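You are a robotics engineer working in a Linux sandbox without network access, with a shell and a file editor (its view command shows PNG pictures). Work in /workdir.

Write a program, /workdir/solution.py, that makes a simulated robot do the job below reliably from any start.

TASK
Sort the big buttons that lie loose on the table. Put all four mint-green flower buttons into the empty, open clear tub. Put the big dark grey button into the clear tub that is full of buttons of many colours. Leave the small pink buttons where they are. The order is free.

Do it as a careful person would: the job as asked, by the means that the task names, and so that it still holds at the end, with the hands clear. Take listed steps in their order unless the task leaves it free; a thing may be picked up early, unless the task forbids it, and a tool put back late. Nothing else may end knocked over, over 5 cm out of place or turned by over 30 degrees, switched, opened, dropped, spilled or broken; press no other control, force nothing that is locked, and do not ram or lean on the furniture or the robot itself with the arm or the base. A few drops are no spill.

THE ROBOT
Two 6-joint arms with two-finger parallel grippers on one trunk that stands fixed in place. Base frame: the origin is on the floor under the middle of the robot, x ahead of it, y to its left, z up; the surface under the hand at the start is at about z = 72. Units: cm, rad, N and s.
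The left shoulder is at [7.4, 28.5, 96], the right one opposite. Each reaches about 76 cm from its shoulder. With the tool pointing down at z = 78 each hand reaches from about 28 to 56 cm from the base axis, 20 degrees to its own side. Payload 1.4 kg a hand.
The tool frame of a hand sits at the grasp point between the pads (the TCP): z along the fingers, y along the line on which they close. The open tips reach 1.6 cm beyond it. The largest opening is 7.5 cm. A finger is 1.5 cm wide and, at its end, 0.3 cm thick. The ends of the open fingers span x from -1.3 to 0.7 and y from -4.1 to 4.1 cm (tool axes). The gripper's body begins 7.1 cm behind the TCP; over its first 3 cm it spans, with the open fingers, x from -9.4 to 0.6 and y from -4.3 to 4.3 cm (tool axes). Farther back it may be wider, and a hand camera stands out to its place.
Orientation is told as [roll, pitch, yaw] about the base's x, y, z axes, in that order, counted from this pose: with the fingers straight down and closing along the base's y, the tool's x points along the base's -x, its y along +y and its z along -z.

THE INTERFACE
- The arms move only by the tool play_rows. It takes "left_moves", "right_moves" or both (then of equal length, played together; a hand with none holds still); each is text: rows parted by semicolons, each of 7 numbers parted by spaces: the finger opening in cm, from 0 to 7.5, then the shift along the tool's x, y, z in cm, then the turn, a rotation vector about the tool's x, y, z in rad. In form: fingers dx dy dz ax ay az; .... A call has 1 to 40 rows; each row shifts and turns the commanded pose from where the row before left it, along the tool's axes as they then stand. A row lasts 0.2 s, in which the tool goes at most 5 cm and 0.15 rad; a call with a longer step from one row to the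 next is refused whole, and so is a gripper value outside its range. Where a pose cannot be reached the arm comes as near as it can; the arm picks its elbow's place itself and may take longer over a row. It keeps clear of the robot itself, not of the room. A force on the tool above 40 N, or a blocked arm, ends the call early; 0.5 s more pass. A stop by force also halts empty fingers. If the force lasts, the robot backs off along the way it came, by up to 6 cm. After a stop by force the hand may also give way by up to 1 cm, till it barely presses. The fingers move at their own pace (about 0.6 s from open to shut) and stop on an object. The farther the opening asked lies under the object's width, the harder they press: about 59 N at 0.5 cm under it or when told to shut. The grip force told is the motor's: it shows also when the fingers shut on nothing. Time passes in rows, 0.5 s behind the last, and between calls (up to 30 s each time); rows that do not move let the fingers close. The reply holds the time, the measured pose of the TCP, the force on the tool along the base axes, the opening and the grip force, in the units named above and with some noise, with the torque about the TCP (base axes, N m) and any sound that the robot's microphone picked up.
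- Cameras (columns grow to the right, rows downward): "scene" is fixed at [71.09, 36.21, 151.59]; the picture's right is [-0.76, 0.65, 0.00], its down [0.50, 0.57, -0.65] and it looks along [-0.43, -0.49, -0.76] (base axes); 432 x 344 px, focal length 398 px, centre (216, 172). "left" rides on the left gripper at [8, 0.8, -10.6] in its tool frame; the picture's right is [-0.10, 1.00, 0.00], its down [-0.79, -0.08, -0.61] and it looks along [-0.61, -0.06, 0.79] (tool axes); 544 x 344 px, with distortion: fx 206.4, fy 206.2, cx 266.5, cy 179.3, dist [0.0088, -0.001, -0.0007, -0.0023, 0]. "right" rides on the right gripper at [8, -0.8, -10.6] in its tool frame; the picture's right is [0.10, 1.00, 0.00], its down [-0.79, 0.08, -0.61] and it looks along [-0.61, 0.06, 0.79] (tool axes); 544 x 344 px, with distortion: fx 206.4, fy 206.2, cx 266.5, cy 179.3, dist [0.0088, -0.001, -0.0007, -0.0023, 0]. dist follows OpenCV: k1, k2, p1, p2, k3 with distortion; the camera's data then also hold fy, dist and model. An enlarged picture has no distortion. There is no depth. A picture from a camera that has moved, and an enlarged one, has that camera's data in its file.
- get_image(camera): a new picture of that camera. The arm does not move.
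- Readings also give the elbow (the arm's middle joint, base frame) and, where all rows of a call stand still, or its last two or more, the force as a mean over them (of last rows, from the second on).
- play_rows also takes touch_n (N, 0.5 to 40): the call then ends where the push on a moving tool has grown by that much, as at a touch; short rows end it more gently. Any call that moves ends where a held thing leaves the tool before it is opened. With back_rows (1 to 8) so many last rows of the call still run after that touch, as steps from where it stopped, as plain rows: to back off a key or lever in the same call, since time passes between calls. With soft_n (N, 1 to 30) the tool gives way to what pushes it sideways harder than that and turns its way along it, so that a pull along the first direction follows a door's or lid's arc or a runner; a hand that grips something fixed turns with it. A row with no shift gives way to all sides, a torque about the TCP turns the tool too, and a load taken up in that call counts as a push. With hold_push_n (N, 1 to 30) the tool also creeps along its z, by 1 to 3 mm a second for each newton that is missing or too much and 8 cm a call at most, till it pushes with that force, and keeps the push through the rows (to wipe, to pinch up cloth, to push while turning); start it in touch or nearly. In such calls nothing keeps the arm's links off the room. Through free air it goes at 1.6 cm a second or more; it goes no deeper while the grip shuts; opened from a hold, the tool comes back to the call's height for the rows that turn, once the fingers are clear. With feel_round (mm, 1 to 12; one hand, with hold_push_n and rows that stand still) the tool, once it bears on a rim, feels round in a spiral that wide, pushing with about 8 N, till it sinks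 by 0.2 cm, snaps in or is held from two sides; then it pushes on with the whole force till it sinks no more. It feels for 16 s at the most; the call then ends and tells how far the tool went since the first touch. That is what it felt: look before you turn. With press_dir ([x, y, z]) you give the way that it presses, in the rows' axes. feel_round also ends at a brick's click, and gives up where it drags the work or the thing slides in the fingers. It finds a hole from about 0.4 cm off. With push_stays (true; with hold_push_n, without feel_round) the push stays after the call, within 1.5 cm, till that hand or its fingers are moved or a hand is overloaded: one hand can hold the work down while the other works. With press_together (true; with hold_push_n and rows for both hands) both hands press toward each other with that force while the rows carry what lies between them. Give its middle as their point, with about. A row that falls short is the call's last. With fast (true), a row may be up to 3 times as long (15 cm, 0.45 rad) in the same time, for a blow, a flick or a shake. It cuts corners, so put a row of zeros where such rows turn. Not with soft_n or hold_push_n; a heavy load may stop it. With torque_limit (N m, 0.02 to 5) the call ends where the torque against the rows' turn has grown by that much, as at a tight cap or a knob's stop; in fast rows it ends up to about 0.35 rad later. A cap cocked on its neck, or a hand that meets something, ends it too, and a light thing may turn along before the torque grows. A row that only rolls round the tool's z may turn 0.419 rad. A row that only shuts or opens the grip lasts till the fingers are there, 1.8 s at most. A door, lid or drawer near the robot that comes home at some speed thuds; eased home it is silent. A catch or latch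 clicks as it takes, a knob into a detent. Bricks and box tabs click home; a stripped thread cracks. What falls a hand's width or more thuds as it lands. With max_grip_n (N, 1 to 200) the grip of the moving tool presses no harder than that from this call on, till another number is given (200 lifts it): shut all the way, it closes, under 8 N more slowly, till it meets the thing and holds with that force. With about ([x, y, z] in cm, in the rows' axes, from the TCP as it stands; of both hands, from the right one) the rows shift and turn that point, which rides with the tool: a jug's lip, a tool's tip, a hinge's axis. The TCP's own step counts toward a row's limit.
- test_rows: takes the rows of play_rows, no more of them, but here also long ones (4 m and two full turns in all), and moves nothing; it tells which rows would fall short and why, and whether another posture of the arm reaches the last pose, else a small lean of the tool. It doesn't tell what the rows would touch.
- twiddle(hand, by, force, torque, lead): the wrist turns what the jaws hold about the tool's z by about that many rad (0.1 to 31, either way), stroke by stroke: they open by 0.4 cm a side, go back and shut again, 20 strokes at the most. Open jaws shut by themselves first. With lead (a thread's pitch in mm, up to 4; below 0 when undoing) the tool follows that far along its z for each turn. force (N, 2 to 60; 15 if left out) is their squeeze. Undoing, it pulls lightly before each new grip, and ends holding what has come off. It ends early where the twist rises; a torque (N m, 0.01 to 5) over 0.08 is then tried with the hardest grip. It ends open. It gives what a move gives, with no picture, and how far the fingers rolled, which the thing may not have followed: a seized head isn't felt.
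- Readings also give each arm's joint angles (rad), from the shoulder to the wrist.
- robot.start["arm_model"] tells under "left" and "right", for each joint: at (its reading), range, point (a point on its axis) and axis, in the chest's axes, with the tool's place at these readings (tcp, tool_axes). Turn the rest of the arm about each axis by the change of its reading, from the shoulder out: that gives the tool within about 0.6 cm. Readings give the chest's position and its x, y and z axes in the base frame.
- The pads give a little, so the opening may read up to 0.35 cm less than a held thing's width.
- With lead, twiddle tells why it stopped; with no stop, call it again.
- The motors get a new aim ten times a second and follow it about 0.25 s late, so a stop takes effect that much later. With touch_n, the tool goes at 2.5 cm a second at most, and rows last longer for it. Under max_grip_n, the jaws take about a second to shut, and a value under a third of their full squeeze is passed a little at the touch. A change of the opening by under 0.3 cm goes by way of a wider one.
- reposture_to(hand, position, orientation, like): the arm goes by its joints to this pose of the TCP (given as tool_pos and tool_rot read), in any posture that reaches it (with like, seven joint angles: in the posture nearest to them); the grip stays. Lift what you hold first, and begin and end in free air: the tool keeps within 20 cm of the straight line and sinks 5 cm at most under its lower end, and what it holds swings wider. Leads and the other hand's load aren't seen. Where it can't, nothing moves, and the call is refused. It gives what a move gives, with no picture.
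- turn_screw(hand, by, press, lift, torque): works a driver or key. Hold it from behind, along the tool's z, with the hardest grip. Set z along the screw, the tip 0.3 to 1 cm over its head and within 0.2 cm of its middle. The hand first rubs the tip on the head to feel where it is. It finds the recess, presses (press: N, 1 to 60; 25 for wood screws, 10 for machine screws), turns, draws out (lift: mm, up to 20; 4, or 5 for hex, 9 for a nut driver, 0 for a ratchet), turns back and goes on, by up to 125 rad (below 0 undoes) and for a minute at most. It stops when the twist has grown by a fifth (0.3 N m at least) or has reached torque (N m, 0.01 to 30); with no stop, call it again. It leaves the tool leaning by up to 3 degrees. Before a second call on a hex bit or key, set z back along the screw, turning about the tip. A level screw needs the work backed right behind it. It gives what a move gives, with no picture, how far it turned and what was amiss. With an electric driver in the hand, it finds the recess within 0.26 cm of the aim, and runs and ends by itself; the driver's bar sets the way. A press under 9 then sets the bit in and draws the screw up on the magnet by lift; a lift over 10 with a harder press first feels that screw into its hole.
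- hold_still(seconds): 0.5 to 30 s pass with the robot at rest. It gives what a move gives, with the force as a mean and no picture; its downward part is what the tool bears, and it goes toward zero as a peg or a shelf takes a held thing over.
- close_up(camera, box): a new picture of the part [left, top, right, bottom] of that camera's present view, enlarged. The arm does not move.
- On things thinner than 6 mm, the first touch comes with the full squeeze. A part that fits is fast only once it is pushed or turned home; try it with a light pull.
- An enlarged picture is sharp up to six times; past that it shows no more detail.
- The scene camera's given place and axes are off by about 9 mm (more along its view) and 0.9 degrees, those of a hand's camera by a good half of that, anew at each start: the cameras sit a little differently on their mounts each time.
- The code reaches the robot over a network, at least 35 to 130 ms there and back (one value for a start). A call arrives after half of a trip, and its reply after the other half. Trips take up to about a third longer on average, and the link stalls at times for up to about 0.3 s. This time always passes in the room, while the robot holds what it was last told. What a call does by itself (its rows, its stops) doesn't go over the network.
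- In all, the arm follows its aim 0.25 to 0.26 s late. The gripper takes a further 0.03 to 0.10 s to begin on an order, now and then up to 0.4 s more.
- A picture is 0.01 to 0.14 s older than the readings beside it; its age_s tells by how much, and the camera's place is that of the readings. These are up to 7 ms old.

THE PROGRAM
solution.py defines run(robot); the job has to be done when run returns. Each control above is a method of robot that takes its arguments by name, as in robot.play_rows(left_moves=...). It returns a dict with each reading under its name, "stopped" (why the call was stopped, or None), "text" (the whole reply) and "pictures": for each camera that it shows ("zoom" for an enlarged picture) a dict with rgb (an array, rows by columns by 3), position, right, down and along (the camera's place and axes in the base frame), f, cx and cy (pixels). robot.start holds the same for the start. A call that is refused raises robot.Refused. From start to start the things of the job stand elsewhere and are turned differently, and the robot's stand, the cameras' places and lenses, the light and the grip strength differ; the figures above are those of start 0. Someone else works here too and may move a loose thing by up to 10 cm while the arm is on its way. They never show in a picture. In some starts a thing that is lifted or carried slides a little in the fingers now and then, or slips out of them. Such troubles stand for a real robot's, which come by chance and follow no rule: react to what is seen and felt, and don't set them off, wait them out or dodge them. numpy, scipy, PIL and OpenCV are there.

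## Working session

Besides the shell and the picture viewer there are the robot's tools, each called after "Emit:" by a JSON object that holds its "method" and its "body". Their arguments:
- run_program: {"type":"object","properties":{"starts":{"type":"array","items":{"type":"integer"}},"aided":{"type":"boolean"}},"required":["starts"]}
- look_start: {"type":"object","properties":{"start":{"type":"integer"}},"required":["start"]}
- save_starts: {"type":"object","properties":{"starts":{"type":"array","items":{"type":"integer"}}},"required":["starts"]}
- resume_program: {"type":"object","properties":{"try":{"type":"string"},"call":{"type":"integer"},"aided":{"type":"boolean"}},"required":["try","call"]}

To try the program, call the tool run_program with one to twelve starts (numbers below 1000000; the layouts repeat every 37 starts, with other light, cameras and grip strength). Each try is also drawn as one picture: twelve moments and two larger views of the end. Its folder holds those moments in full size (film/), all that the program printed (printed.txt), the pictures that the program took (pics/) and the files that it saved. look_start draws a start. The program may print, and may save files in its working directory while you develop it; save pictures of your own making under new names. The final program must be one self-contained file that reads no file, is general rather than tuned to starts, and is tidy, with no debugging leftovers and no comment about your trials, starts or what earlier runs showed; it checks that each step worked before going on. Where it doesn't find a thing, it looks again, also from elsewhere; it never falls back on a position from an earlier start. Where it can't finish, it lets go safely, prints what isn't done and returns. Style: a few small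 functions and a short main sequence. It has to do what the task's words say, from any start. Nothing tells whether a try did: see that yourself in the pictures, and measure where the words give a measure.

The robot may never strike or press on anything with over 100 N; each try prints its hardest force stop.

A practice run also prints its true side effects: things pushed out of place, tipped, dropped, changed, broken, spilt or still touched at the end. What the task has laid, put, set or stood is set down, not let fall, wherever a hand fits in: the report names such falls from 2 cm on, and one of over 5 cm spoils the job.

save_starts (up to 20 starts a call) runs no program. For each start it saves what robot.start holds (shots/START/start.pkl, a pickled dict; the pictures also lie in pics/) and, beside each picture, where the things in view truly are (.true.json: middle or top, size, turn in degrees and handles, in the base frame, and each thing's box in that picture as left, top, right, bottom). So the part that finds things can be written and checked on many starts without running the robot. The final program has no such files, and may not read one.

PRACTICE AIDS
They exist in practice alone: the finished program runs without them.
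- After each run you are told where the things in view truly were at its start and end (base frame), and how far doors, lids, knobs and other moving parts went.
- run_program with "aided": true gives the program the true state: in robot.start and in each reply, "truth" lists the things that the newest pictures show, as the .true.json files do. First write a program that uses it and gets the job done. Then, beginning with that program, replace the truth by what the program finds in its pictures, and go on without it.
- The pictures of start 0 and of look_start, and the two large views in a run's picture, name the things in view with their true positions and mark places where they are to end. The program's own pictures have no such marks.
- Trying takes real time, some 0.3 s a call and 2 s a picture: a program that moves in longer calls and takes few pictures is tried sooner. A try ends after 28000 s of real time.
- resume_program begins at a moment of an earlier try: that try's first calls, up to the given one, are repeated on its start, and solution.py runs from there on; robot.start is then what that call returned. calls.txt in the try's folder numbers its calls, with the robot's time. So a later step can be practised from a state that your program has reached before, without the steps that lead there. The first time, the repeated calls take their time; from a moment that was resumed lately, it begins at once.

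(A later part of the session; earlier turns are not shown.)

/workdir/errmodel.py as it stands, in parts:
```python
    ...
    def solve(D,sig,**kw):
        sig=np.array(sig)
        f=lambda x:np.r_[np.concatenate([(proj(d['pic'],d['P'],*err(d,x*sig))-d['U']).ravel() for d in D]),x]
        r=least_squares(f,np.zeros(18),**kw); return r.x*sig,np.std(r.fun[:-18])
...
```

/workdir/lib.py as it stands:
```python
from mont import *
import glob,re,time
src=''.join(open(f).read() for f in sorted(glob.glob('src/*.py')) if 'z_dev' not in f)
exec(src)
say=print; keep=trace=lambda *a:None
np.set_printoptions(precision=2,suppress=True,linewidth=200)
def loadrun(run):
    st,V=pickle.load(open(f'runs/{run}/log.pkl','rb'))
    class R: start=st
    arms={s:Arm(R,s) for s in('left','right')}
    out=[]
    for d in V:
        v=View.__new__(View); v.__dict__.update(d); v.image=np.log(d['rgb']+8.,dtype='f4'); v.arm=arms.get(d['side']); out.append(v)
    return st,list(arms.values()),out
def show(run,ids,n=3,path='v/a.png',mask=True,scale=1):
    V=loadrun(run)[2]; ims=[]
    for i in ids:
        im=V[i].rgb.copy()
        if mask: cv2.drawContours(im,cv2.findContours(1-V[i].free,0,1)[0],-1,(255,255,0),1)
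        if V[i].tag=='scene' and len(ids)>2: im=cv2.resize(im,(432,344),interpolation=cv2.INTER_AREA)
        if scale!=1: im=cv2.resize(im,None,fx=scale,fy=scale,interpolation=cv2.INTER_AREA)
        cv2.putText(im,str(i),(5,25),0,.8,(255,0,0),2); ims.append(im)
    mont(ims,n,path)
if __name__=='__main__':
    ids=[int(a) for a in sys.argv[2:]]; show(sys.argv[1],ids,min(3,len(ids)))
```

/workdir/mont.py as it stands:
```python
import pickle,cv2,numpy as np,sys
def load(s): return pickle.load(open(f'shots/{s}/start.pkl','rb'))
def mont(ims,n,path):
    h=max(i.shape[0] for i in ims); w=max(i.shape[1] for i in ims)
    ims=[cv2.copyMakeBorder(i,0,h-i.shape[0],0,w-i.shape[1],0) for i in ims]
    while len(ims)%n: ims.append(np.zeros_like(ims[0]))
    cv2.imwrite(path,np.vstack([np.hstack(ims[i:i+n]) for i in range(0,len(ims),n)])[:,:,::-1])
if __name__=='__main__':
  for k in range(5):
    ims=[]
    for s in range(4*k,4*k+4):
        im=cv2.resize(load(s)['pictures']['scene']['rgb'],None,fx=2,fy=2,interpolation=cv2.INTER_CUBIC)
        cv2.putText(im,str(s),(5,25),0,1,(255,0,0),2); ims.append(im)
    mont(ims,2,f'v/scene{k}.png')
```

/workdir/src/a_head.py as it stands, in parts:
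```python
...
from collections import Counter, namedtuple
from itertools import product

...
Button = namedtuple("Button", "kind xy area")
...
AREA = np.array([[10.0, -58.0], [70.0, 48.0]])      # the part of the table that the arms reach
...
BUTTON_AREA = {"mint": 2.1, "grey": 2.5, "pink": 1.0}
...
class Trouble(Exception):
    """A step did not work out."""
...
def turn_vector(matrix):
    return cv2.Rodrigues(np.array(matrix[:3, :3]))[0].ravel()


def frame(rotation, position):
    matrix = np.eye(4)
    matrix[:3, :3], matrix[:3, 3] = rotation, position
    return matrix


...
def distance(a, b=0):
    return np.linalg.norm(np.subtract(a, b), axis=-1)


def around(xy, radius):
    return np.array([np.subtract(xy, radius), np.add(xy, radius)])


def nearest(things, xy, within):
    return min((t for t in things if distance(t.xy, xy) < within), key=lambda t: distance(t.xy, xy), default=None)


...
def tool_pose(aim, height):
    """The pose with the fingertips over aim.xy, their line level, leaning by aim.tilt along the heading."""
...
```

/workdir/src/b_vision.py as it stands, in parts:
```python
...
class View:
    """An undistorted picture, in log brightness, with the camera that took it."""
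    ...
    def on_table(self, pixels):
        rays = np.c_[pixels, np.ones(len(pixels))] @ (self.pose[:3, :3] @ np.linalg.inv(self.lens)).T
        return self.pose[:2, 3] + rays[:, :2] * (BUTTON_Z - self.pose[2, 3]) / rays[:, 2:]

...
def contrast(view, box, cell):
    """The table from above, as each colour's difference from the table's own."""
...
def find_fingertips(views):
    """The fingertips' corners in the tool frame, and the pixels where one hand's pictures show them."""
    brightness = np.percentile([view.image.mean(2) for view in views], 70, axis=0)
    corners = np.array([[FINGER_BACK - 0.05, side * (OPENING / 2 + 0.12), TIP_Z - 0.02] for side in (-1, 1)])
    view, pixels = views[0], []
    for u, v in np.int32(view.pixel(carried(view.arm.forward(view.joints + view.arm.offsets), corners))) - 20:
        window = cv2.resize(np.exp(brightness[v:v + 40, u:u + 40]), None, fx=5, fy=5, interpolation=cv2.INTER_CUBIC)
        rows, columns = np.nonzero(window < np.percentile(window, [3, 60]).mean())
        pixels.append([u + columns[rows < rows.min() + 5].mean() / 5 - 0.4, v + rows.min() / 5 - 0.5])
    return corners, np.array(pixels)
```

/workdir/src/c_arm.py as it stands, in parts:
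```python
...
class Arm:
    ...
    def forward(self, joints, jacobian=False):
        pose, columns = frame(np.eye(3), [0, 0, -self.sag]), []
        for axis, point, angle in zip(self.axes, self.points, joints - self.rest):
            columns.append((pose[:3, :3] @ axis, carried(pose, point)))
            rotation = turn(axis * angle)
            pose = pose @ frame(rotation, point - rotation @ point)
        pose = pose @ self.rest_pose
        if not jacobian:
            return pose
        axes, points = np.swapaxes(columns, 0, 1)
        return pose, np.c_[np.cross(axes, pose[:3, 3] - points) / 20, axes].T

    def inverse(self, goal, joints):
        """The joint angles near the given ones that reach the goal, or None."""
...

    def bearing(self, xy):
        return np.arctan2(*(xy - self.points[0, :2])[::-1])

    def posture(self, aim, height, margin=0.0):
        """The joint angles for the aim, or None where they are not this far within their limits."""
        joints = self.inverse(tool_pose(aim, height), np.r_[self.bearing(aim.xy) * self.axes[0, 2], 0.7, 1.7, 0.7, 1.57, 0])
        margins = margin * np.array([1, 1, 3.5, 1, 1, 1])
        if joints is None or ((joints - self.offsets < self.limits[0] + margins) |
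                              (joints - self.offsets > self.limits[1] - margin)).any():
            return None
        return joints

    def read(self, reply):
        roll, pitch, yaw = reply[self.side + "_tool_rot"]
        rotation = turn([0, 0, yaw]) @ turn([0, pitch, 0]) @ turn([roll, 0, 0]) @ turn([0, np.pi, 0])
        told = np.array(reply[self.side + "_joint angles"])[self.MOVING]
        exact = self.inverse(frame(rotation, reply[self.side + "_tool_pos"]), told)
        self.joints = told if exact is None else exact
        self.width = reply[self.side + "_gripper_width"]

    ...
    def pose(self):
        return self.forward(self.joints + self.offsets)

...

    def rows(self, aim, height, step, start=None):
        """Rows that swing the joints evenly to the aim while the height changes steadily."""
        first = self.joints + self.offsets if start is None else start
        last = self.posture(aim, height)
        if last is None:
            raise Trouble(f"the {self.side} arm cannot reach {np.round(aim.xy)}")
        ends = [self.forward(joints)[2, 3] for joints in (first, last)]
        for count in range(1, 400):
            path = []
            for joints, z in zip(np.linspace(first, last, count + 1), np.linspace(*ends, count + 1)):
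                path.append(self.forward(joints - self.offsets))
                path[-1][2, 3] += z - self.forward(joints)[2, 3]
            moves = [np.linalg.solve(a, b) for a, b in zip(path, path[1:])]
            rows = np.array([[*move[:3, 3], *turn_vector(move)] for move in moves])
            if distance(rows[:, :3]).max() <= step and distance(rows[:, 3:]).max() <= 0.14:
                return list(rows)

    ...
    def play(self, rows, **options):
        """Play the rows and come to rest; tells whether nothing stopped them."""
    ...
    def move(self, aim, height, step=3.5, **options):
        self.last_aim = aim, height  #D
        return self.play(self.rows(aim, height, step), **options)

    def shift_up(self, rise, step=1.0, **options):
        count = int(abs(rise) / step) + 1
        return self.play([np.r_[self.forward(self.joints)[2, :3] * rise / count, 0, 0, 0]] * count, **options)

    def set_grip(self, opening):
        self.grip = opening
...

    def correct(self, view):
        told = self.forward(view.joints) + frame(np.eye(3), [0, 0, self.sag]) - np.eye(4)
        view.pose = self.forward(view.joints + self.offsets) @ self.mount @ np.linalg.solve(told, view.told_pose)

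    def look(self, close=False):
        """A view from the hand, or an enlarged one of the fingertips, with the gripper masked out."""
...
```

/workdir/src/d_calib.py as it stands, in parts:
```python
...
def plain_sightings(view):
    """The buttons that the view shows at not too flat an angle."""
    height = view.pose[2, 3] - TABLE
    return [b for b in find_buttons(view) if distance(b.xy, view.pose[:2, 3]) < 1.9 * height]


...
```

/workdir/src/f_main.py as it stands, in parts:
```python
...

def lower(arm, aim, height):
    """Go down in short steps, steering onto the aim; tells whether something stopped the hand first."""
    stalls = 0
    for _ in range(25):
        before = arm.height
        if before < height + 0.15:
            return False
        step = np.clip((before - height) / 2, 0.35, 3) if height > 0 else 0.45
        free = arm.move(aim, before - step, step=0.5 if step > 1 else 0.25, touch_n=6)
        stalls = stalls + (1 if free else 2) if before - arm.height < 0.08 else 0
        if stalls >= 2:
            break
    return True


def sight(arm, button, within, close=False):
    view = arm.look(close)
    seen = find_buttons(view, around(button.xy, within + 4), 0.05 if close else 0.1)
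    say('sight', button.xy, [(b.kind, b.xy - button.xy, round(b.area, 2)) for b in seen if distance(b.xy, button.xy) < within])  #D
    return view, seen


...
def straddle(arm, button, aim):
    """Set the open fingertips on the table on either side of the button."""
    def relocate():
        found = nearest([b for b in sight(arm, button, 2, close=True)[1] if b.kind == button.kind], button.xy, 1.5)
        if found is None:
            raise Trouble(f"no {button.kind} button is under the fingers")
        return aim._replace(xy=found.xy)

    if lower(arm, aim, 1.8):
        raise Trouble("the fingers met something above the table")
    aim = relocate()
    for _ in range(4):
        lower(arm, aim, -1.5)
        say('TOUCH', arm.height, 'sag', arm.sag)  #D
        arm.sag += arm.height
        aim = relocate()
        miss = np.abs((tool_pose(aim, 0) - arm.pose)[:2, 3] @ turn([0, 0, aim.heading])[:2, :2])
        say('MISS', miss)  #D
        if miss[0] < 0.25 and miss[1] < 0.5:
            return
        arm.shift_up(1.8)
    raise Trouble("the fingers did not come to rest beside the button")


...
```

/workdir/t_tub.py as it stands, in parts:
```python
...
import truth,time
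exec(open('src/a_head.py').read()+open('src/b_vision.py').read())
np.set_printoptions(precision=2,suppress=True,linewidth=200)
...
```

View /workdir/v/a.png

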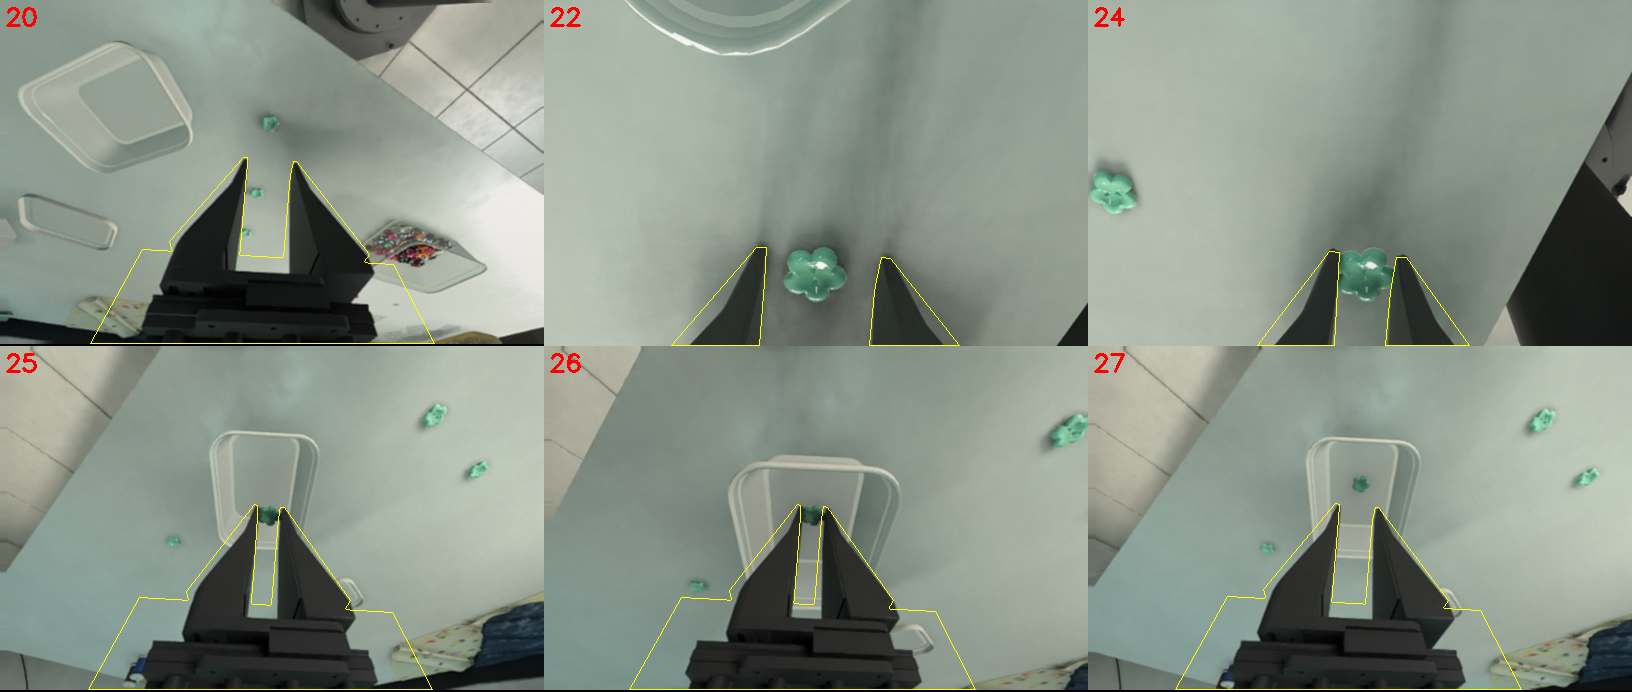

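```bash
cd /workdir; grep -B12 "view 43 True" runs/007_start9/dev.txt | cut -c1-170;  python3 lib.py 007_start9 42 43 47 72 19 71; cat > t_col.py <<'E'
from lib import *
# colour statistics of true buttons in start pictures
import json
rows={'mint':[],'grey':[]}
for s in range(26):
  for c in('scene','left','right'):
    v=View(load(s)['pictures'][c])
    for t in json.load(open(f'shots/{s}/pics/000_{c}.true.json'))['things']:
        if 'spare' in t['name'] and 'box' in t:
            b=t['box']; xy=v.on_table([[(b[0]+b[2])/2-.5,(b[1]+b[3])/2-.5]])[0]
            ch,seen=contrast(v,around(xy,6),.1); m=distance(np.dstack(np.indices(seen.shape)),60)<6.5
            if seen[m].all(): x=ch[m].mean(0); rows['mint' if 'flower' in t['name'] else 'grey'].append([x[1]-x[0],x[1]-x[2],-x.mean(),x[2]-x[0],-x[1]])
for k,r in rows.items(): print(k,len(r),'G-R G-B dark B-R -G'); print(np.percentile(r,[0,2,10,50,90,98,100],axis=0).T)
E
python3 t_col.py
```

```text
[235]    view 41 True
[235] sight [ 38.5  -10.86] [('mint', array([ 0.18, -0.23]), np.float64(2.01))]
[235] MISS [0.31 0.07]
[236]     r 3 dz -1.80 h 1.45 err [0.04 0.29] [-0.6  0.5 -0.2] w 3.12 F [0.1, 0.1, -1.7]   
[237]     r 4 dz 0.47 h 1.38 err [-0.1   0.14] [-0.2  0.2  0.1] w 3.12 F [2.1, 1.0, -0.8] {'touch_n': 6} stopped in row 3 (right hand): the force on the tool changed by a
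[237] TOUCH 1.38 sag 0.47
[237]    view 42 True
[237] sight [ 38.5  -10.86] [('mint', array([ 0.38, -1.18]), np.float64(2.08))]
[237] MISS [1.06 0.24]
[239]     r 3 dz -1.80 h 2.58 err [0.09 0.6 ] [-1.   0.7 -0. ] w 3.12 F [0.2, 0.6, -2.1]   
[240]     r 6 dz 0.49 h 2.57 err [-0.88  0.39] [-0.5  0.3  0. ] w 3.12 F [4.6, 2.6, -1.7] {'touch_n': 6} stopped in row 3 (right hand): the force on the tool changed by a
[240] TOUCH 2.57 sag 1.85
[240]    view 43 True
mint 259 G-R G-B dark B-R -G
[[ 0.02  0.15  0.21  0.27  0.3   0.32  0.33]
 [ 0.01  0.05  0.07  0.09  0.11  0.11  0.12]
 [-0.2   0.05  0.09  0.15  0.19  0.22  0.29]
 [ 0.    0.1   0.14  0.17  0.2   0.21  0.24]
 [-0.21 -0.04 -0.01  0.02  0.06  0.1   0.16]]
grey 64 G-R G-B dark B-R -G
[[ 0.02  0.02  0.03  0.05  0.07  0.09  0.12]
 [ 0.03  0.03  0.05  0.09  0.12  0.13  0.15]
 [ 0.33  0.43  0.6   0.69  0.8   0.84  0.84]
 [-0.08 -0.08 -0.05 -0.03 -0.01  0.    0.01]
 [ 0.3   0.4   0.56  0.64  0.73  0.77  0.79]]
```

View /workdir/v/a.png

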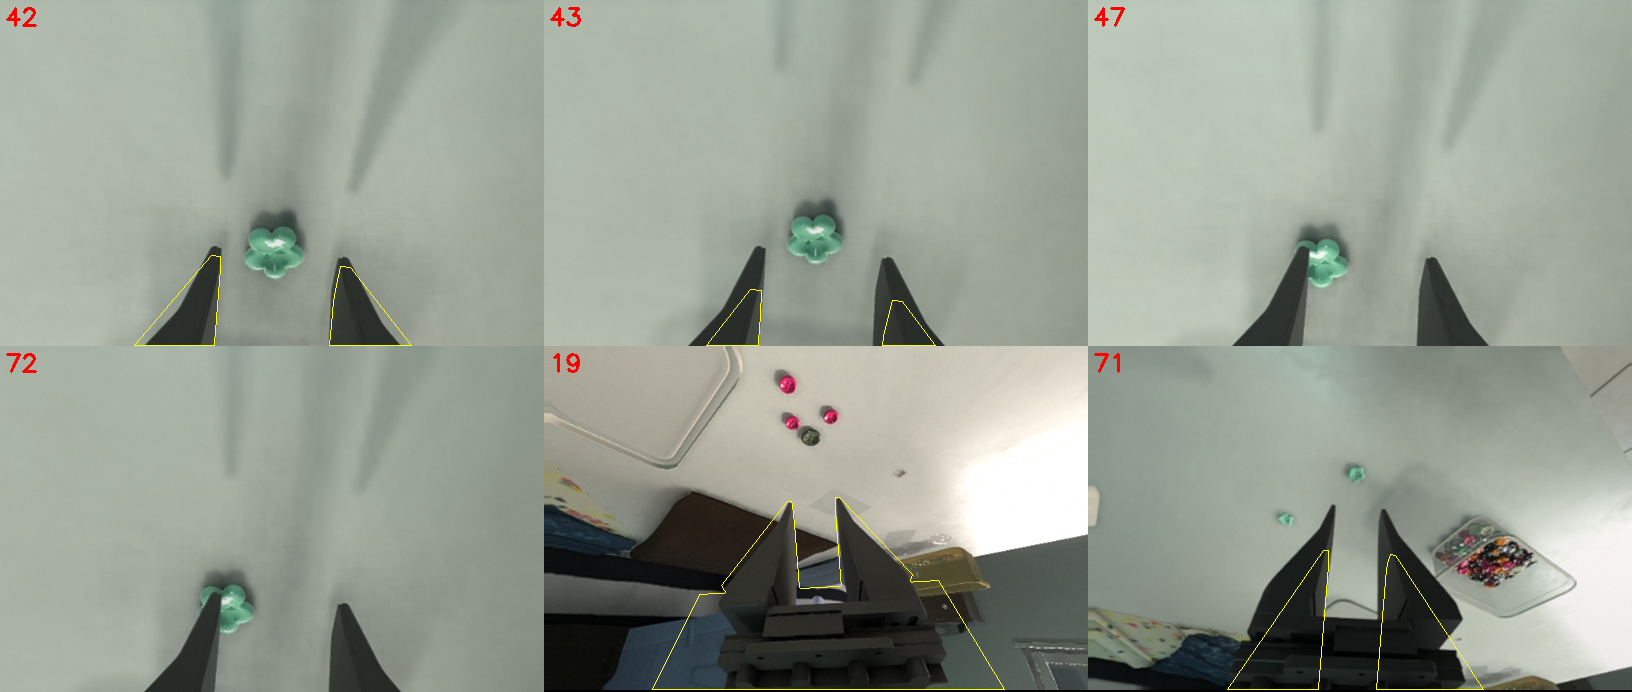

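```bash
cd /workdir; cat > ed.py <<'E'
def rep(f,*pairs):
    s=open('src/'+f).read()
    for a,b in zip(pairs[::2],pairs[1::2]):
        assert a in s,(f,a); s=s.replace(a,b)
    open('src/'+f,'w').write(s)
def repdef(f,name,new):
    import re
    s=open('src/'+f).read()
    m=re.search(r'^( *)(def|class) %s\b'%name,s,re.M); ind=len(m.group(1))
    e=re.compile(r'\n+(?= {0,%d}\S)|\n*\Z'%ind).search(s,m.end())
    s=s[:m.start()]+new.strip('\n')+s[e.start():]
    open('src/'+f,'w').write(s)
E
python3 - <<'E'
from ed import *
rep('c_arm.py','pose, columns = frame(np.eye(3), [0, 0, -self.sag]), []','pose, columns = np.eye(4), []',
'    def bearing(self, xy):','''    def true_pose(self, joints):
        return frame(np.eye(3), [0, 0, -self.sag]) @ self.forward(joints + self.offsets)

    def bearing(self, xy):''',
'return self.forward(self.joints + self.offsets)','return self.true_pose(self.joints)')
repdef('c_arm.py','posture','''
    def posture(self, aim, height, margin=0.0):
        """The joint readings at the aim, or None where they are not this far within their limits."""
        goal = frame(np.eye(3), [0, 0, self.sag]) @ tool_pose(aim, height)
        joints = self.inverse(goal, np.r_[self.bearing(aim.xy) * self.axes[0, 2], 0.7, 1.7, 0.7, 1.57, 0])
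        if joints is None:
            return None
        joints = joints - self.offsets
        low = self.limits[0] + margin * np.array([1, 1, 3.5, 1, 1, 1])      # keep the elbow bent
        return joints if ((joints > low) & (joints < self.limits[1] - margin)).all() else None
''')
repdef('c_arm.py','rows','''
    def rows(self, aim, height, step, start=None):
        """Rows that swing the joints evenly to the aim while the height changes steadily."""
        ends = [self.joints if start is None else start, self.posture(aim, height)]
        if ends[1] is None:
            raise Trouble(f"the {self.side} arm cannot reach {np.round(aim.xy)}")
        levels = [self.true_pose(joints)[2, 3] for joints in ends]
        for points in count(2):
            path = [frame(np.eye(3), [0, 0, z - self.true_pose(joints)[2, 3]]) @ self.forward(joints)
                    for joints, z in zip(np.linspace(*ends, points), np.linspace(*levels, points))]
            rows = np.array([[*move[:3, 3], *turn_vector(move)] for move in np.linalg.solve(path[:-1], path[1:])])
            if distance(rows[:, :3]).max() <= step and distance(rows[:, 3:]).max() <= 0.14:
                return list(rows)
''')
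repdef('c_arm.py','shift_up','''
    def shift_up(self, rise, step=1.0, **options):
        steps = int(abs(rise) / step) + 1
        return self.play([np.r_[self.forward(self.joints)[2, :3] * rise / steps, 0, 0, 0]] * steps, **options)
''')
repdef('c_arm.py','correct','''
    def correct(self, view):
        in_hand = np.linalg.solve(self.forward(view.joints), view.told_pose)
        view.pose = self.true_pose(view.joints) @ self.mount @ in_hand
''')
rep('a_head.py','import product','import count, product')
rep('b_vision.py','view.arm.forward(view.joints + view.arm.offsets)','view.arm.true_pose(view.joints)')
rep('d_calib.py','view.arm.forward(view.joints + view.arm.offsets)','view.arm.true_pose(view.joints)')
repdef('b_vision.py','find_buttons','''
def round_patches(mask, cell):
    """The middle and the area of each roughly round patch of the mask."""
    disc = cv2.getStructuringElement(cv2.MORPH_ELLIPSE, (int(0.45 / cell) | 1,) * 2)
    mask = ndimage.binary_fill_holes(cv2.morphologyEx(np.uint8(mask), cv2.MORPH_CLOSE, disc))
    mask = cv2.morphologyEx(np.uint8(mask), cv2.MORPH_OPEN, disc)
    for contour in cv2.findContours(mask, cv2.RETR_EXTERNAL, cv2.CHAIN_APPROX_SIMPLE)[0]:
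        m = cv2.moments(cv2.convexHull(contour))
        if np.hypot(m["mu20"] - m["mu02"], 2 * m["mu11"]) < 0.3 * (m["mu20"] + m["mu02"]):
            yield np.array([m["m10"], m["m01"]]) / m["m00"] * cell, ((np.sqrt(m["m00"]) + 0.6) * cell) ** 2


def find_buttons(view, box=AREA, cell=0.1):
    """Round patches of a button's colour and size that stand out from plain surroundings."""
    change, seen = contrast(view, box, cell)
    red, green, blue = np.moveaxis(change, 2, 0)
    dark, tint = -change.mean(2), np.ptp(change, axis=2)
    odd = seen & ((tint > 0.25) | (dark > 0.8))
    xy = np.dstack(np.indices(seen.shape)[::-1]) * cell
    found = []
    for kind, strength, levels in (("pink", red - green, (0.5, 0.25)),
                                   ("mint", np.minimum(green - red, 1.6 * (blue - red)), (0.3, 0.2, 0.12, 0.07)),
                                   ("grey", dark - 3 * np.maximum(np.abs(green - red) - 0.15, 0), (1, 0.75, 0.5, 0.3))):
        patches = [(abs(np.log(area / BUTTON_AREA[kind])), middle, area, level) for level in levels
                   for middle, area in round_patches((strength > level) & seen, cell)]
        for wrong_size, middle, area, level in sorted(patches, key=lambda patch: patch[0]):
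            if wrong_size < 0.4 and not nearest(found, box[0] + middle, 1.0):
                away = distance(xy, middle)
                ring, core = (away > 1.3) & (away < 2.2), np.percentile(strength[away < 0.7], 70)
                if seen[away < 0.8].all() and core > 1.6 * levels[-1] and \\
                        (odd | seen & (strength > 0.6 * core))[ring].mean() < 0.3:
                    found.append(Button(kind, box[0] + middle, area))
    return found
''')
repdef('f_main.py','lower','''
def lower(arm, aim, height):
    """Go down in short steps, steering onto the aim; tells whether something held the hand up first.

    Friction blurs the force reading, so contact is told by the hand no longer following its command.
    """
    lost = -0.9         # the joints' friction takes up this much when the hand turns downward
    for _ in range(30):
        before = arm.height
        if before < height + 0.2:
            return False
        step = np.clip(0.55 * (before - max(height, 0.5)), 0.42, 3)
        arm.move(aim, before - step, step=0.5, touch_n=16)
        sunk = before - arm.height
        lost = 0 if sunk > 0.4 * step else lost + min(step - sunk, 0.45)
        if lost > 0.65:
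            break
    return True
''')
rep('f_main.py','arm.shift_up(1.8)','arm.shift_up(3.0)')
rep('z_dev.py',"np.set_printoptions(precision=2,","np.set_printoptions(legacy='1.25', precision=2,")
E
cat > t_fp.py <<'E'
from lib import *
for run in sys.argv[1:]:
    st,arms,V=loadrun(run)
    C=[]
    for i,v in enumerate(V[:17]):
        for b in plain_sightings(v):
            for c in C:
                if c[0].kind==b.kind and distance(c[0].xy,b.xy)<1.4: c[1].append(i); c[2].append(b.area); break
            else: C.append((b,[i],[b.area]))
    print(run)
    for b,ids,a in C:
        if b.kind!='pink' or len(ids)<3: print('  ',b.kind,b.xy.round(1),ids,np.round(a,1))
E
python3 t_fp.py 007_start0 007_start9 006_start1
```

```text
007_start0
   mint [ 26.1 -36.2] [0, 5, 9, 11, 12] [1.9 2.4 2.  2.1 2.2]
   mint [41.  -5.2] [0, 1, 4, 6, 7, 9, 10, 12, 13, 15] [1.9 2.4 2.3 2.4 2.2 2.2 2.3 2.  1.9 2.1]
   mint [ 42.7 -14.2] [0, 1, 4, 6, 9, 10, 11, 12, 13, 15, 16] [1.9 2.5 2.4 2.4 2.  2.2 2.2 2.1 2.  2.1 2.1]
   mint [ 31.4 -27.3] [0, 5, 9, 11, 12, 13, 16] [2.4 2.2 2.2 2.2 2.  2.2 2.2]
   grey [32.7 28. ] [0, 1, 3, 4, 5, 8, 13] [2.4 2.5 2.3 2.3 2.2 2.7 2.8]
   grey [16.7 14.9] [0] [2.]
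   pink [32.9  3.6] [1, 8] [1.  0.8]
   grey [33.   1.6] [5] [1.9]
   grey [37.6  3. ] [6] [3.4]
   pink [35.4  5.3] [9] [0.9]
   mint [41.5  8.3] [13] [2.8]
007_start9
   pink [36.5  4.8] [0, 13] [1.4 1.3]
   mint [ 39.6 -16.4] [0, 1, 4, 5, 6, 9, 10, 11, 12, 13, 15, 16] [2.3 2.4 2.2 2.1 2.3 2.1 2.2 2.2 1.9 2.1 2.1 2.2]
   mint [ 47.5 -14.2] [0, 1, 4, 6, 7, 9, 10, 11, 13, 14, 15] [2.3 2.3 2.3 2.4 2.2 2.1 2.3 2.2 2.2 2.2 2.1]
   mint [ 30.7 -19.5] [0, 5, 9, 11, 12, 13, 15, 16] [1.9 2.1 2.2 2.3 2.1 2.  2.3 2.3]
   mint [ 34.5 -44.9] [0, 5, 9, 12] [1.9 2.3 2.1 2.1]
   grey [58.5 16.1] [0, 1, 2, 3, 5, 6, 10, 12, 14, 15] [2.7 2.5 2.5 2.3 2.5 2.7 2.  2.1 2.9 2.3]
   grey [ 21.8 -12. ] [0] [3.7]
   pink [40.7 13.2] [1, 3] [1.5 0.8]
   mint [38.6  5.9] [9, 16] [1.6 2.6]
   pink [40.5 14.6] [13] [1.2]
   grey [34.9 13.7] [14] [1.8]
   grey [40.5  4.7] [15] [3.1]
   grey [ 21.7 -14. ] [15] [3.3]
006_start1
   mint [ 25.  -21.5] [0, 5, 9, 11, 12, 13, 15, 16] [2.1 2.4 2.2 2.1 2.2 2.  2.3 2.3]
   mint [ 22.1 -10.3] [0, 5, 8, 9, 12, 13, 15, 16] [2.1 2.3 1.9 2.3 2.1 2.2 2.3 2.3]
   mint [ 23.9 -17.2] [0, 5, 7, 9, 12, 13, 15, 16] [2.  2.3 2.4 2.2 2.  2.  2.4 2.3]
   mint [ 37.3 -16.7] [0, 1, 4, 5, 6, 9, 10, 11, 12, 13, 15, 16] [1.9 2.3 2.3 2.2 2.6 2.3 2.4 2.2 2.1 2.1 2.2 2.4]
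   grey [10.9 -5.9] [0] [2.7]
   grey [43.  30.7] [0, 1, 2, 3, 5, 8, 13] [2.8 2.3 2.8 2.9 2.6 2.9 2.8]
   mint [37.1 22.6] [4] [2.1]
   grey [28.5 16.6] [13] [2.5]
```

```bash
cd /workdir && wc -l src/*.py && cat src/a_head.py src/b_vision.py
```

```text
   92 src/a_head.py
  164 src/b_vision.py
  157 src/c_arm.py
   68 src/d_calib.py
   76 src/e_table.py
  223 src/f_main.py
   34 src/z_dev.py
  814 total
"""Sort the loose big buttons: mint flowers into the empty tub, the grey one into the full tub.

Lengths are in cm and angles in rad. Places are in the base frame unless said otherwise,
and a "height" is that of the fingertips above the table.
"""
from collections import Counter, namedtuple
from itertools import count, product

import cv2
import numpy as np
from scipy import ndimage
from scipy.cluster.hierarchy import fclusterdata
from scipy.optimize import least_squares

Shape = namedtuple("Shape", "rim floor height filled_to")
Tub = namedtuple("Tub", "shape xy angle fit speckle")
Button = namedtuple("Button", "kind xy area")
Aim = namedtuple("Aim", "xy heading tilt")

TABLE = 72.0
BUTTON_Z = TABLE + 0.2
AREA = np.array([[10.0, -58.0], [70.0, 48.0]])      # the part of the table that the arms reach
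WANTED = {"mint": 4, "grey": 1}
BUTTON_AREA = {"mint": 2.1, "grey": 2.5, "pink": 1.0}
TUB_SHAPE = {"mint": Shape(rim=(10.9, 7.9), floor=(9.1, 6.1), height=4.0, filled_to=0.2),
             "grey": Shape(rim=(14.5, 9.3), floor=(12.6, 7.4), height=4.6, filled_to=1.3)}

TRAVEL_HEIGHT = 7.0
OPENING = 3.1
TIP_Z = 1.6
# Cross sections of a finger: distance from its tip, tool x of its sloping edge, thickness.
FINGER = [(0, -0.55, 0.25), (0.5, -1.0, 0.3), (2.6, -2.85, 0.65), (3.4, -3.55, 1.0), (4.0, -4.1, 1.25),
          (4.6, -4.65, 1.5), (5.2, -5.3, 1.8), (5.8, -6.3, 2.1), (6.8, -9.4, 2.6)]
FINGER_BACK = 0.6                                   # tool x of its straight edge


class Trouble(Exception):
    """A step did not work out."""


def turn(vector):
    return cv2.Rodrigues(np.array(vector, float))[0]


def turn_vector(matrix):
    return cv2.Rodrigues(np.array(matrix[:3, :3]))[0].ravel()


def frame(rotation, position):
    matrix = np.eye(4)
    matrix[:3, :3], matrix[:3, 3] = rotation, position
    return matrix


def carried(pose, points):
    return np.asarray(points) @ pose[:3, :3].T + pose[:3, 3]


def distance(a, b=0):
    return np.linalg.norm(np.subtract(a, b), axis=-1)


def around(xy, radius):
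    return np.array([np.subtract(xy, radius), np.add(xy, radius)])


def nearest(things, xy, within):
    return min((t for t in things if distance(t.xy, xy) < within), key=lambda t: distance(t.xy, xy), default=None)


def outline_distance(xy, size, angle):
    """Signed distance from a tub's rounded outline about the origin; negative inside."""
    corner = 0.19 * size[1]
    beyond = np.abs(xy @ turn([0, 0, angle])[:2, :2]) - np.divide(size, 2) + corner
    return distance(np.maximum(beyond, 0)) + np.minimum(beyond.max(-1), 0) - corner


def finger_points(opening, sides=(-1, 1)):
    """Points on the fingers, in the tool frame."""
    return np.array([[x, side * (opening / 2 + out), TIP_Z - up]
                     for side in sides for up, front, thickness in FINGER
                     for x in np.linspace(front, FINGER_BACK, 4) for out in (0, thickness)])


def tool_pose(aim, height):
    """The pose with the fingertips over aim.xy, their line level, leaning by aim.tilt along the heading."""
    rotation = turn([0, 0, aim.heading]) @ turn([0, np.pi - aim.tilt, 0])
    pinch = [np.clip(2 * aim.tilt, -0.25, 0.3), 0, TIP_Z]
    way_up = rotation[:, 2] / rotation[2, 2] if aim.tilt < 0 else np.array([0, 0, 1])
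    return frame(rotation, [*aim.xy, TABLE] + way_up * height - rotation @ pinch)


# ---------------------------------------------------------------- seeing

class View:
    """An undistorted picture, in log brightness, with the camera that took it."""

    def __init__(self, picture):
        self.told_pose = frame(np.transpose([picture[k] for k in ("right", "down", "along")]), picture["position"])
        self.pose = self.told_pose
        self.lens = np.array([[picture["f"], 0, picture["cx"]],
                              [0, picture.get("fy", picture["f"]), picture["cy"]], [0, 0, 1]])
        rgb = np.ascontiguousarray(picture["rgb"])
        if "dist" in picture:
            maps = cv2.initUndistortRectifyMap(self.lens, np.array(picture["dist"], float), None,
                                               self.lens, rgb.shape[1::-1], cv2.CV_32FC1)
            rgb = cv2.remap(rgb, *maps, cv2.INTER_CUBIC, borderMode=cv2.BORDER_REPLICATE)
        self.image = np.log(rgb + 8.0, dtype=np.float32)
        self.free = np.ones(rgb.shape[:2], np.uint8)
        self.arm = self.joints = None

    def pixel(self, points):
        rays = carried(np.linalg.inv(self.pose), points) @ self.lens.T
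        return rays[..., :2] / np.maximum(rays[..., 2:], 1e-3)

    def on_table(self, pixels):
        rays = np.c_[pixels, np.ones(len(pixels))] @ (self.pose[:3, :3] @ np.linalg.inv(self.lens)).T
        return self.pose[:2, 3] + rays[:, :2] * (BUTTON_Z - self.pose[2, 3]) / rays[:, 2:]

    def hide(self, points):
        hull = cv2.convexHull(np.int32(np.clip(self.pixel(points), -9999, 9999)))
        cv2.fillConvexPoly(self.free, hull, 0)

    def plan(self, box, z, cell):
        """The box of the level plane at z as seen from above, and which of its cells are in sight."""
        x, y = np.meshgrid(*(np.arange(low, high, cell) for low, high in np.transpose(box)))
        pixels = np.float32(np.clip(self.pixel(np.dstack([x, y, np.full_like(x, z)])), -9, 9999))
        image = cv2.remap(self.image, pixels, None, cv2.INTER_LINEAR, borderMode=cv2.BORDER_REPLICATE)
        return image, cv2.remap(self.free, pixels, None, cv2.INTER_NEAREST) > 0


def blur(image, sigma):
    return cv2.GaussianBlur(np.float32(image), (0, 0), sigma)


def sharp_scene(robot, zoom=2.5):
    """The scene camera's view, pieced together from enlarged pictures where it shows the work area."""
    view = View(robot.get_image(camera="scene")["pictures"]["scene"])
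    size = np.array(view.free.shape[::-1])
    area = view.pixel([[x, y, TABLE] for x, y in product(*np.linspace(*(AREA + [[6], [-6]]), 20).T)])
    view.image = cv2.resize(view.image, None, fx=zoom, fy=zoom, interpolation=cv2.INTER_CUBIC)
    view.free = np.ones(view.image.shape[:2], np.uint8)
    view.lens = [[zoom, 0, (zoom - 1) / 2], [0, zoom, (zoom - 1) / 2], [0, 0, 1]] @ view.lens
    for corner in product(np.linspace(0, 1 - 1 / zoom, 3), repeat=2):
        low, high = np.round(size * corner), np.round(size * corner + size / zoom)
        if ((area > low) & (area < high)).all(1).any():
            tile = View(robot.close_up(camera="scene", box=[int(v) for v in (*low, *high)])["pictures"]["zoom"])
            fade = np.minimum(ndimage.distance_transform_cdt(np.pad(tile.free[3:-3, 3:-3], 3)) / 30, 1)
            image, fade = (cv2.warpPerspective(np.float32(part), view.lens @ np.linalg.inv(tile.lens),
                                               view.free.shape[::-1]) for part in (tile.image, fade))
            bright = (fade > 0.5) & (image[..., 1] >= np.median(tile.image[..., 1]))
            image += np.median((view.image - image)[bright], axis=0)
            view.image += fade[..., None] * (image - view.image)
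    return view


def contrast(view, box, cell):
    """The table from above, as each colour's difference from the table's own."""
    image, seen = view.plan(box, BUTTON_Z, cell)
    if not seen.any():
        return 0 * image, seen
    plain = ndimage.minimum_filter(seen, 2 * int(0.4 / cell) + 1)
    step = int(0.8 / cell)
    closest = ndimage.distance_transform_edt(~plain[::step, ::step], return_distances=False, return_indices=True)
    table = ndimage.median_filter(blur(image, 1.5)[::step, ::step][tuple(closest)], (9, 9, 1))
    return blur(image - cv2.resize(table, seen.shape[::-1]), 0.8), seen


def round_patches(mask, cell):
    """The middle and the area of each roughly round patch of the mask."""
    disc = cv2.getStructuringElement(cv2.MORPH_ELLIPSE, (int(0.45 / cell) | 1,) * 2)
    mask = ndimage.binary_fill_holes(cv2.morphologyEx(np.uint8(mask), cv2.MORPH_CLOSE, disc))
    mask = cv2.morphologyEx(np.uint8(mask), cv2.MORPH_OPEN, disc)
    for contour in cv2.findContours(mask, cv2.RETR_EXTERNAL, cv2.CHAIN_APPROX_SIMPLE)[0]:
        m = cv2.moments(cv2.convexHull(contour))
        if np.hypot(m["mu20"] - m["mu02"], 2 * m["mu11"]) < 0.3 * (m["mu20"] + m["mu02"]):
            yield np.array([m["m10"], m["m01"]]) / m["m00"] * cell, ((np.sqrt(m["m00"]) + 0.6) * cell) ** 2


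def find_buttons(view, box=AREA, cell=0.1):
    """Round patches of a button's colour and size that stand out from plain surroundings."""
    change, seen = contrast(view, box, cell)
    red, green, blue = np.moveaxis(change, 2, 0)
    dark, tint = -change.mean(2), np.ptp(change, axis=2)
    odd = seen & ((tint > 0.25) | (dark > 0.8))
    xy = np.dstack(np.indices(seen.shape)[::-1]) * cell
    found = []
    for kind, strength, levels in (("pink", red - green, (0.5, 0.25)),
                                   ("mint", np.minimum(green - red, 1.6 * (blue - red)), (0.3, 0.2, 0.12, 0.07)),
                                   ("grey", dark - 3 * np.maximum(np.abs(green - red) - 0.15, 0), (1, 0.75, 0.5, 0.3))):
        patches = [(abs(np.log(area / BUTTON_AREA[kind])), middle, area, level) for level in levels
                   for middle, area in round_patches((strength > level) & seen, cell)]
        for wrong_size, middle, area, level in sorted(patches, key=lambda patch: patch[0]):
            if wrong_size < 0.4 and not nearest(found, box[0] + middle, 1.0):
                away = distance(xy, middle)
                ring, core = (away > 1.3) & (away < 2.2), np.percentile(strength[away < 0.7], 70)
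                if seen[away < 0.8].all() and core > 1.6 * levels[-1] and \
                        (odd | seen & (strength > 0.6 * core))[ring].mean() < 0.3:
                    found.append(Button(kind, box[0] + middle, area))
    return found


def edges(view, box, z, cell):
    """Edges in the plane at z, as (cos, sin) of twice their normal's angle, and how speckled each place is."""
    image, seen = view.plan(box, z, cell)
    layers = np.dstack([blur(image.mean(2), 0.06 / cell), blur(image[..., 0] - image[..., 1], 0.12 / cell)])
    dy, dx = np.gradient(layers, cell, axis=(0, 1))
    tensor = np.dstack([(dx * dx - dy * dy).sum(2), 2 * (dx * dy).sum(2), (dx * dx + dy * dy).sum(2)])
    seen = ndimage.minimum_filter(seen, 2 * int(0.4 / cell) + 1)
    tensor = blur(tensor * seen[..., None], 0.1 / cell)
    grain = 4 * np.percentile(tensor[..., 2][seen], 35) + 0.002 if seen.any() else 1
    wide = blur(tensor, 0.2 / cell)
    speckle = wide[..., 2] - np.hypot(wide[..., 0], wide[..., 1])
    return tensor[..., :2] / (tensor[..., 2:] + grain), speckle / (wide[..., 2] + 4 * grain)


def match_outline(field, size, angle, cell):
    """How well the edges in field follow the outline, for each place of its middle."""
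    steps = np.arange(-int(9 / cell), int(9 / cell) + 1) * cell
    away = outline_distance(np.dstack(np.meshgrid(steps, steps)), size, angle)
    ny, nx = np.gradient(away, cell)
    weight = np.exp(-(away / 0.16) ** 2)
    return sum(cv2.filter2D(field[..., i].copy(), -1, weight * part / weight.sum(), borderType=cv2.BORDER_CONSTANT)
               for i, part in enumerate([nx * nx - ny * ny, 2 * nx * ny]))


def find_tubs(view, shape, box=AREA, cell=0.2):
    """Places where the picture shows a rim of this shape above its floor."""
    rim, _ = edges(view, box, TABLE + shape.height - 0.1, cell / 2)
    floor, speckle = edges(view, box, TABLE + 0.1, cell / 2)
    rim, floor, speckle = (blur(field, 0.7)[::2, ::2] for field in (rim, floor, speckle))
    angles = np.radians(np.arange(0, 180, 4))
    fits = np.dstack([match_outline(rim, shape.rim, a, cell) + match_outline(floor, shape.floor, a, cell)
                      for a in angles]) / 2
    best = fits.max(2)
    xy = box[0] + np.dstack(np.indices(best.shape)[::-1]) * cell
    tubs = []
    for peak in zip(*np.nonzero((best == ndimage.maximum_filter(best, int(8 / cell))) & (best > 0.25))):
        angle = angles[fits[peak].argmax()]
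        inside = outline_distance(xy - xy[peak], shape.floor, angle) < -0.8
        tubs.append(Tub(shape, xy[peak], angle, best[peak], speckle[inside].mean()))
    return tubs


def find_fingertips(views):
    """The fingertips' corners in the tool frame, and the pixels where one hand's pictures show them."""
    brightness = np.percentile([view.image.mean(2) for view in views], 70, axis=0)
    corners = np.array([[FINGER_BACK - 0.05, side * (OPENING / 2 + 0.12), TIP_Z - 0.02] for side in (-1, 1)])
    view, pixels = views[0], []
    for u, v in np.int32(view.pixel(carried(view.arm.true_pose(view.joints), corners))) - 20:
        window = cv2.resize(np.exp(brightness[v:v + 40, u:u + 40]), None, fx=5, fy=5, interpolation=cv2.INTER_CUBIC)
        rows, columns = np.nonzero(window < np.percentile(window, [3, 60]).mean())
        pixels.append([u + columns[rows < rows.min() + 5].mean() / 5 - 0.4, v + rows.min() / 5 - 0.5])
    return corners, np.array(pixels)
```

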